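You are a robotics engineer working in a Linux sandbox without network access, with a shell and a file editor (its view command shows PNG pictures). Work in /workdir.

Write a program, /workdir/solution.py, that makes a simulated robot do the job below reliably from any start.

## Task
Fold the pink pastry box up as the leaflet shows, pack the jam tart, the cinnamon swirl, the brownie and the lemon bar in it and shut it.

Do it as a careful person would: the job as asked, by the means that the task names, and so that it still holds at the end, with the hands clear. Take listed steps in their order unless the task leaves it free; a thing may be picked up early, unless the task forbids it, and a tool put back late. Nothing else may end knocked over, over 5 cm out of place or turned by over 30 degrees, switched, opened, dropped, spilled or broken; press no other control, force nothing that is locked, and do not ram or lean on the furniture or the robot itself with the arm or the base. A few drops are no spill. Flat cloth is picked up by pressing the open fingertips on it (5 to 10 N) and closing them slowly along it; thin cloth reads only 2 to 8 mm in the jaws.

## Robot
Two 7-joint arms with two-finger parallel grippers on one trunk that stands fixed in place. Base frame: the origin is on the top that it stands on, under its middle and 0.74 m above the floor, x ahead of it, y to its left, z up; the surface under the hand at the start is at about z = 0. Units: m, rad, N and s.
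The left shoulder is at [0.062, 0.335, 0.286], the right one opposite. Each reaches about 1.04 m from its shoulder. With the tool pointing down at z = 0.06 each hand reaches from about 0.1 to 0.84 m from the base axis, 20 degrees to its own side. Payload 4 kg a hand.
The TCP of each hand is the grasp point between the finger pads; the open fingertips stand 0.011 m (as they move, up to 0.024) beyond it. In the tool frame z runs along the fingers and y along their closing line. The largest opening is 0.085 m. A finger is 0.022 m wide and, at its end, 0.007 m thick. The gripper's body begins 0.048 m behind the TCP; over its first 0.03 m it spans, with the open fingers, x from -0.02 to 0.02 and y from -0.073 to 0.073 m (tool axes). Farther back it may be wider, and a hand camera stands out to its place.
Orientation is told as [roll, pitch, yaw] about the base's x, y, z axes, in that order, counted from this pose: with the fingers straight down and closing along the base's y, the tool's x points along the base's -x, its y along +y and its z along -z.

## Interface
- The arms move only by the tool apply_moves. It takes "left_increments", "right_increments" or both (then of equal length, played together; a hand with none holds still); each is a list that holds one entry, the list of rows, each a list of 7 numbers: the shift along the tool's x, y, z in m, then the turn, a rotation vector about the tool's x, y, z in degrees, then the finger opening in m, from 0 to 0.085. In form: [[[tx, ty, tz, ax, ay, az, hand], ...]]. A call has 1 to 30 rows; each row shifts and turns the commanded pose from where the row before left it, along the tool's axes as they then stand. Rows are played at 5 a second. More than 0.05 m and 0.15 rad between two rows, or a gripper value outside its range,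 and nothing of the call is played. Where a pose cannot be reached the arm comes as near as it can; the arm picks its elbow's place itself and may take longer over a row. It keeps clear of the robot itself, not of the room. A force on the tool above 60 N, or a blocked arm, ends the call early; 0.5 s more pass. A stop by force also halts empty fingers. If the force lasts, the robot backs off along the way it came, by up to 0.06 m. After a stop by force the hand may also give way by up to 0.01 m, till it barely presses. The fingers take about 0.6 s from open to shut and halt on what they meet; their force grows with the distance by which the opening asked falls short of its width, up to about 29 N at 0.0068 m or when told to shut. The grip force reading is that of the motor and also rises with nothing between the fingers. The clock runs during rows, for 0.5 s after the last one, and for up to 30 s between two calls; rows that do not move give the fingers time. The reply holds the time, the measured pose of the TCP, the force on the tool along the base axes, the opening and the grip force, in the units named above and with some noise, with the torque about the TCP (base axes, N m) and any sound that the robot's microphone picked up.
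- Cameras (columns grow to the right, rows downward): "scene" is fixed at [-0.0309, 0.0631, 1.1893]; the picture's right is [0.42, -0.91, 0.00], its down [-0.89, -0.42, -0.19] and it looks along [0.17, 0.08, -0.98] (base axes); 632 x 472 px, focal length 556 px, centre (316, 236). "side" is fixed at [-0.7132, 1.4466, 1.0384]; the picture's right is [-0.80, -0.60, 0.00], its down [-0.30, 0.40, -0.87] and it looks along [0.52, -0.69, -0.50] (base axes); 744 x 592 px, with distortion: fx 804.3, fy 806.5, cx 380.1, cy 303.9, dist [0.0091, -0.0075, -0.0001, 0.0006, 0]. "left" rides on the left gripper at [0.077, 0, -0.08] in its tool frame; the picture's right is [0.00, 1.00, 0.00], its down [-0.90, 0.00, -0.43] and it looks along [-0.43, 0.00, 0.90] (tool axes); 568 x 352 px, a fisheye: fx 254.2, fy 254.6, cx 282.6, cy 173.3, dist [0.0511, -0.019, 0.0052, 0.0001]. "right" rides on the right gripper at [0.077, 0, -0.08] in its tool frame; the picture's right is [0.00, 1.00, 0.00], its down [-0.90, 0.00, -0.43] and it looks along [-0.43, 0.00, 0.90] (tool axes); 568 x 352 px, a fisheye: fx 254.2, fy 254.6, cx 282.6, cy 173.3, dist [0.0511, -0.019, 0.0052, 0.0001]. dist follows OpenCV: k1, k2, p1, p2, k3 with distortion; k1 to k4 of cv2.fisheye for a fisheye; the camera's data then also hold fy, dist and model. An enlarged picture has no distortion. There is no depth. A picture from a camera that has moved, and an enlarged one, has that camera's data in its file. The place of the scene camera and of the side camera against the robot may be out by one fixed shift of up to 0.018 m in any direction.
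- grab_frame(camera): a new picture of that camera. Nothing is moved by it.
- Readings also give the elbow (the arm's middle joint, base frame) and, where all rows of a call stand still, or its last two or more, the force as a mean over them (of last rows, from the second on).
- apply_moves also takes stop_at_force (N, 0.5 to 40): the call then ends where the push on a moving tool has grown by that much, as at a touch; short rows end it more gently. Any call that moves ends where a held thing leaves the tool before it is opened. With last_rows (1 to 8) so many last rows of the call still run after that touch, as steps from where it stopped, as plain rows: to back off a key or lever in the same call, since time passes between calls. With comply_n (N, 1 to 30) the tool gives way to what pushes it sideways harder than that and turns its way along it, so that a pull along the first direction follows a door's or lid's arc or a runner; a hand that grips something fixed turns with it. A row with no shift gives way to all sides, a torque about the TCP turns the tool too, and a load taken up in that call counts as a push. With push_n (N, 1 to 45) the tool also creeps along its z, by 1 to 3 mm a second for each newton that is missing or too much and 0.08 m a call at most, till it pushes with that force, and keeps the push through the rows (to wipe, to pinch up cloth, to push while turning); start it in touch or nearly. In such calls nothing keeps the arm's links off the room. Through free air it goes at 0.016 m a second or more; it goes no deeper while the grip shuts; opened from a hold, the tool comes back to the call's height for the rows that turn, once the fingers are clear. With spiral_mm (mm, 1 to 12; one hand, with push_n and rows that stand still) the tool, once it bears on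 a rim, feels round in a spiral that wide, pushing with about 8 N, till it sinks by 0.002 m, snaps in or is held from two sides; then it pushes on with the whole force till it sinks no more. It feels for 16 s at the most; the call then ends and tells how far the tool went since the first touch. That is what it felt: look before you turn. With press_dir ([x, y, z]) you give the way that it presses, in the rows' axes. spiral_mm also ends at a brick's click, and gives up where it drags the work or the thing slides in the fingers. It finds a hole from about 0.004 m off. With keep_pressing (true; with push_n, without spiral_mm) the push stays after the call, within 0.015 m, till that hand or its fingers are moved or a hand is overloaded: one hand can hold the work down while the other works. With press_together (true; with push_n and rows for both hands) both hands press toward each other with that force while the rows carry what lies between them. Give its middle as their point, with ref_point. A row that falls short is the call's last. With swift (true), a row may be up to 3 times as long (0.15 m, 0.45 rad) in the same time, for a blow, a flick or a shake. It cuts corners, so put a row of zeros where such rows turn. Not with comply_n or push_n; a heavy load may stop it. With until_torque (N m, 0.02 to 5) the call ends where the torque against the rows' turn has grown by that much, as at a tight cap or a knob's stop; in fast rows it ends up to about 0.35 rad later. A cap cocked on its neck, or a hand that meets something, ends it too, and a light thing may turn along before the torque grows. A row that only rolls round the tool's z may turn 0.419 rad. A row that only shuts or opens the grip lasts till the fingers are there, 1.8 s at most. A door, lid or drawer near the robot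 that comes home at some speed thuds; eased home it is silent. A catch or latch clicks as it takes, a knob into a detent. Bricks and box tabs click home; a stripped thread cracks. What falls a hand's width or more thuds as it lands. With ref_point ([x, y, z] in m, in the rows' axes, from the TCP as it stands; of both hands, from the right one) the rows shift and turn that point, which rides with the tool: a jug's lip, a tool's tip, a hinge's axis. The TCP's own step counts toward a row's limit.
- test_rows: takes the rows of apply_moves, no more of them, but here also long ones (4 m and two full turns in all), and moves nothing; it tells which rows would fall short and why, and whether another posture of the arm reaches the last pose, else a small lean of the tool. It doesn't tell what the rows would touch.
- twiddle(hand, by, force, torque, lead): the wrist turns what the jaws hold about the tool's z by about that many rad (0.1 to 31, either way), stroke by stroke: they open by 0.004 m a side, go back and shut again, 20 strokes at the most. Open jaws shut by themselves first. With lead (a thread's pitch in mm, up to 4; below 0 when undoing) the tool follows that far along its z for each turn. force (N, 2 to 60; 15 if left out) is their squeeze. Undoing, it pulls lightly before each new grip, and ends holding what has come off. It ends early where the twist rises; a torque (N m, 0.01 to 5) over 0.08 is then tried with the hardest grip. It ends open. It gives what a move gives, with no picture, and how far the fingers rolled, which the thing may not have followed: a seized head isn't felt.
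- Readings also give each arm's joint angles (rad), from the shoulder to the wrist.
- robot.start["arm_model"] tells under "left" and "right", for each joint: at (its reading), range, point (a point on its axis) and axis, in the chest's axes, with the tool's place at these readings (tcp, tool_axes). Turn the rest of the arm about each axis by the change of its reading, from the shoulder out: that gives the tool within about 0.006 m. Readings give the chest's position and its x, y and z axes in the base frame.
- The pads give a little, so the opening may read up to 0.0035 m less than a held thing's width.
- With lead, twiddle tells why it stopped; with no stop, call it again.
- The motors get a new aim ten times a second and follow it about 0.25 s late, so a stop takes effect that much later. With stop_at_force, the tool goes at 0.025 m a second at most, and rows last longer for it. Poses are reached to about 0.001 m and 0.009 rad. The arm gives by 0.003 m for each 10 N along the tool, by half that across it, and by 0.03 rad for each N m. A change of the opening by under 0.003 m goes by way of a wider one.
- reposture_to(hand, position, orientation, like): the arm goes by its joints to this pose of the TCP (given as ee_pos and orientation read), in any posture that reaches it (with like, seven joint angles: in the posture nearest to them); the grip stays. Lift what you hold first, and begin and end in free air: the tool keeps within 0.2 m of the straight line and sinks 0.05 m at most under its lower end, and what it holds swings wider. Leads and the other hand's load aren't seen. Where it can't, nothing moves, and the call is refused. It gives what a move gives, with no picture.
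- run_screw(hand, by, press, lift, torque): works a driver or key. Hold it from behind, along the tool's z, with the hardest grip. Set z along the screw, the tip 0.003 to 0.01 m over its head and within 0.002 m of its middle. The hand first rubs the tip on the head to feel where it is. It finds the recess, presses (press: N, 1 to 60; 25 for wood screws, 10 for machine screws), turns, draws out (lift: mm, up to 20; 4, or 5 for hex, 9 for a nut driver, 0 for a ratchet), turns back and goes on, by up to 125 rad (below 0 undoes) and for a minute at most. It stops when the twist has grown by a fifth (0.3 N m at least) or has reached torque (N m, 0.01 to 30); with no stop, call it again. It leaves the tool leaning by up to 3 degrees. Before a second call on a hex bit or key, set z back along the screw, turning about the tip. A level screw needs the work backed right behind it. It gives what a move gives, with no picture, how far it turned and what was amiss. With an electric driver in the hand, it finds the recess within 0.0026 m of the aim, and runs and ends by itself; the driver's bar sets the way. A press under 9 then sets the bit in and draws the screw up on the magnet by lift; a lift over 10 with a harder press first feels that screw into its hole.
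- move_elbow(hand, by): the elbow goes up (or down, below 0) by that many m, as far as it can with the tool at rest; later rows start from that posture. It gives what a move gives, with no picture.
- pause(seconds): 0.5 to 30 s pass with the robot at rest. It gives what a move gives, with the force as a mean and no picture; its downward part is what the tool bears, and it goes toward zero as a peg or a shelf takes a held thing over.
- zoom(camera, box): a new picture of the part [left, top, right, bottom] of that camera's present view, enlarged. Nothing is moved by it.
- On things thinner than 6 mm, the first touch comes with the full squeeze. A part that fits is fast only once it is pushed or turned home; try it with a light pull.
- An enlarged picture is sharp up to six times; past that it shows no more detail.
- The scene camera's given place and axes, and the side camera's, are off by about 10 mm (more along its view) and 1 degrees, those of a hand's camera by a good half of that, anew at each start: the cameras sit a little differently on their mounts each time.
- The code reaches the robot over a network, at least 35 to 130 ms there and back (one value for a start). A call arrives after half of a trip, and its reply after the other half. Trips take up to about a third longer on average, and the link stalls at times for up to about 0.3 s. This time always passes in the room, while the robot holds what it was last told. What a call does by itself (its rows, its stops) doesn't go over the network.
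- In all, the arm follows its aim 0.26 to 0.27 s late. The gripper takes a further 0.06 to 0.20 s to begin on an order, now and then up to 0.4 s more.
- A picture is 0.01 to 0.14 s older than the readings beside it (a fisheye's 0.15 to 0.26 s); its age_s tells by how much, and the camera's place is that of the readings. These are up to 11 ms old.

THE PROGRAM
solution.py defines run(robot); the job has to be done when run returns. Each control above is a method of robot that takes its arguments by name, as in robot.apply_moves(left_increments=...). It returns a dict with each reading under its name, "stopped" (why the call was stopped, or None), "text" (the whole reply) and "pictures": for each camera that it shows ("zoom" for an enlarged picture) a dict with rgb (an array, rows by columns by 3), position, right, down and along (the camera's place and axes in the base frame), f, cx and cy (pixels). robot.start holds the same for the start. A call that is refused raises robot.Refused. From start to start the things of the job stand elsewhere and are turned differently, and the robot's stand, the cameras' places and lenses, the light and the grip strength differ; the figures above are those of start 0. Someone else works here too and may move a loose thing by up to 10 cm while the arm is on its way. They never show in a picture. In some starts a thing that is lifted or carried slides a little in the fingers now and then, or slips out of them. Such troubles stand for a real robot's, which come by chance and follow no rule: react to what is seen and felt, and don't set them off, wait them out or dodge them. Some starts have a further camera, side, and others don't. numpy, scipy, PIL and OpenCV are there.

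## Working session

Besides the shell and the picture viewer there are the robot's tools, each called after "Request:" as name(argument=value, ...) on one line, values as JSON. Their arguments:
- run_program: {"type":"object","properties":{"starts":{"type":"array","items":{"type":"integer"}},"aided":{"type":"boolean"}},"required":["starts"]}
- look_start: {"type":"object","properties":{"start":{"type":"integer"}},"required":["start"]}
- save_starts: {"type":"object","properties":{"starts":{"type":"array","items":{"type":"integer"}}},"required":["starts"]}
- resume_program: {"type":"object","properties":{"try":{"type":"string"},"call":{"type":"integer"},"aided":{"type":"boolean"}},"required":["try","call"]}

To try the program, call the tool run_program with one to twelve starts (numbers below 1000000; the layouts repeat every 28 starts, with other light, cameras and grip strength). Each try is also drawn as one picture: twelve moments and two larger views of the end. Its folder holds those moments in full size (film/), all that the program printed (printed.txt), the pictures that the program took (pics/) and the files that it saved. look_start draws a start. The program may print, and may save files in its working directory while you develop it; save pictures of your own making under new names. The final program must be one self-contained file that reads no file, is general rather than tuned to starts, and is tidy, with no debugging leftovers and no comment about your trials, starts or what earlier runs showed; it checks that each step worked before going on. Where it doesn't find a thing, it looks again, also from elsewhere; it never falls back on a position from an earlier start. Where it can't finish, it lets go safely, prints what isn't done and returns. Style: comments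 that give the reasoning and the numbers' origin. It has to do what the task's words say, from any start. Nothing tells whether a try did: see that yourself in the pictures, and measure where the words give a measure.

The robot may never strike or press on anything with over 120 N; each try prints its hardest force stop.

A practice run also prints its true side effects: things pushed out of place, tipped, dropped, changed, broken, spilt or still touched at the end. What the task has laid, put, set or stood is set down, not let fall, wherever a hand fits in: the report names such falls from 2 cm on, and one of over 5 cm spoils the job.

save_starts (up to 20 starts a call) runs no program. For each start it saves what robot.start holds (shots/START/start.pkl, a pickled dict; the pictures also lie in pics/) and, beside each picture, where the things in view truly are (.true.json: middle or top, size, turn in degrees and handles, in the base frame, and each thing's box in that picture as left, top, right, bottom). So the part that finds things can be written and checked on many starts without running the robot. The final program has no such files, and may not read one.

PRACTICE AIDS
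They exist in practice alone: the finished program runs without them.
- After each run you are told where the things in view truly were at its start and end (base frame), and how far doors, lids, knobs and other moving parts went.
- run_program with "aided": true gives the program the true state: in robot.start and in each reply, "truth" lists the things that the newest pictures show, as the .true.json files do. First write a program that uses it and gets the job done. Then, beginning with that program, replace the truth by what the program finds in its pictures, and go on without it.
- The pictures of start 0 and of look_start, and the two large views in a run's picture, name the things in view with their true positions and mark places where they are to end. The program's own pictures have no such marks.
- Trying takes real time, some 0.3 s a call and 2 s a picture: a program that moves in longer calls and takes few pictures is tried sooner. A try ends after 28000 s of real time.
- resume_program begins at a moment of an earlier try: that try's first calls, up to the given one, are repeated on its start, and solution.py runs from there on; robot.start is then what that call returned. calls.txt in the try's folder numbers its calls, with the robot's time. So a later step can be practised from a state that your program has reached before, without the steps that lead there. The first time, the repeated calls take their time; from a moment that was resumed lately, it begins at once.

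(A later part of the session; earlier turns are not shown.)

View /tmp/sv.png

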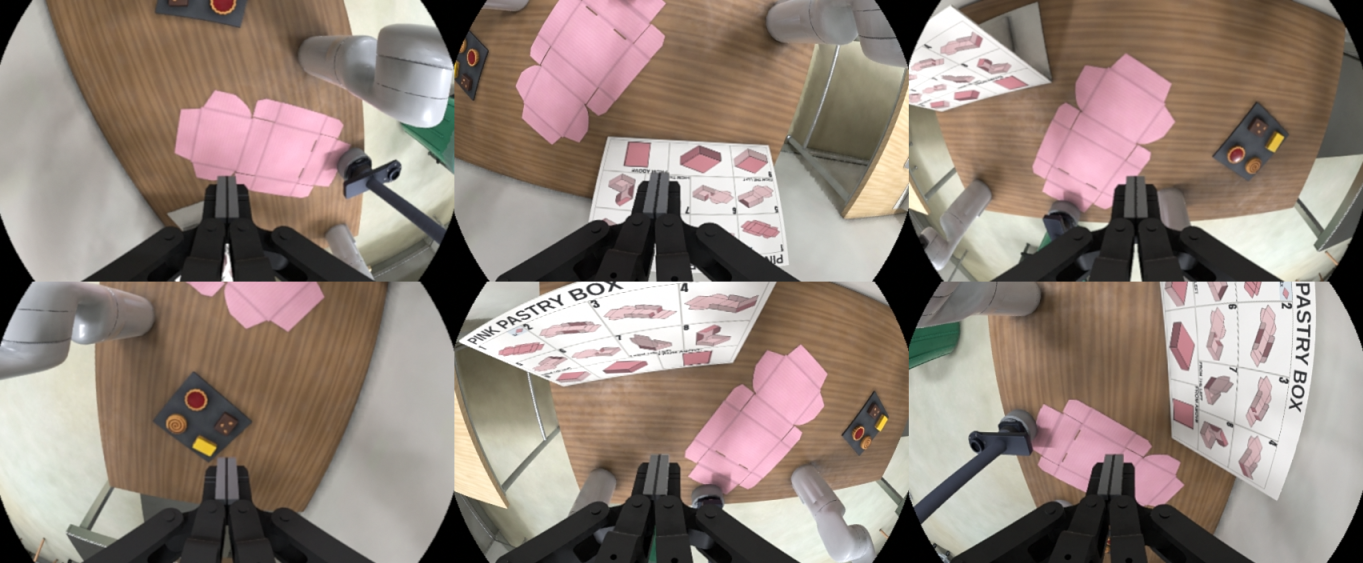

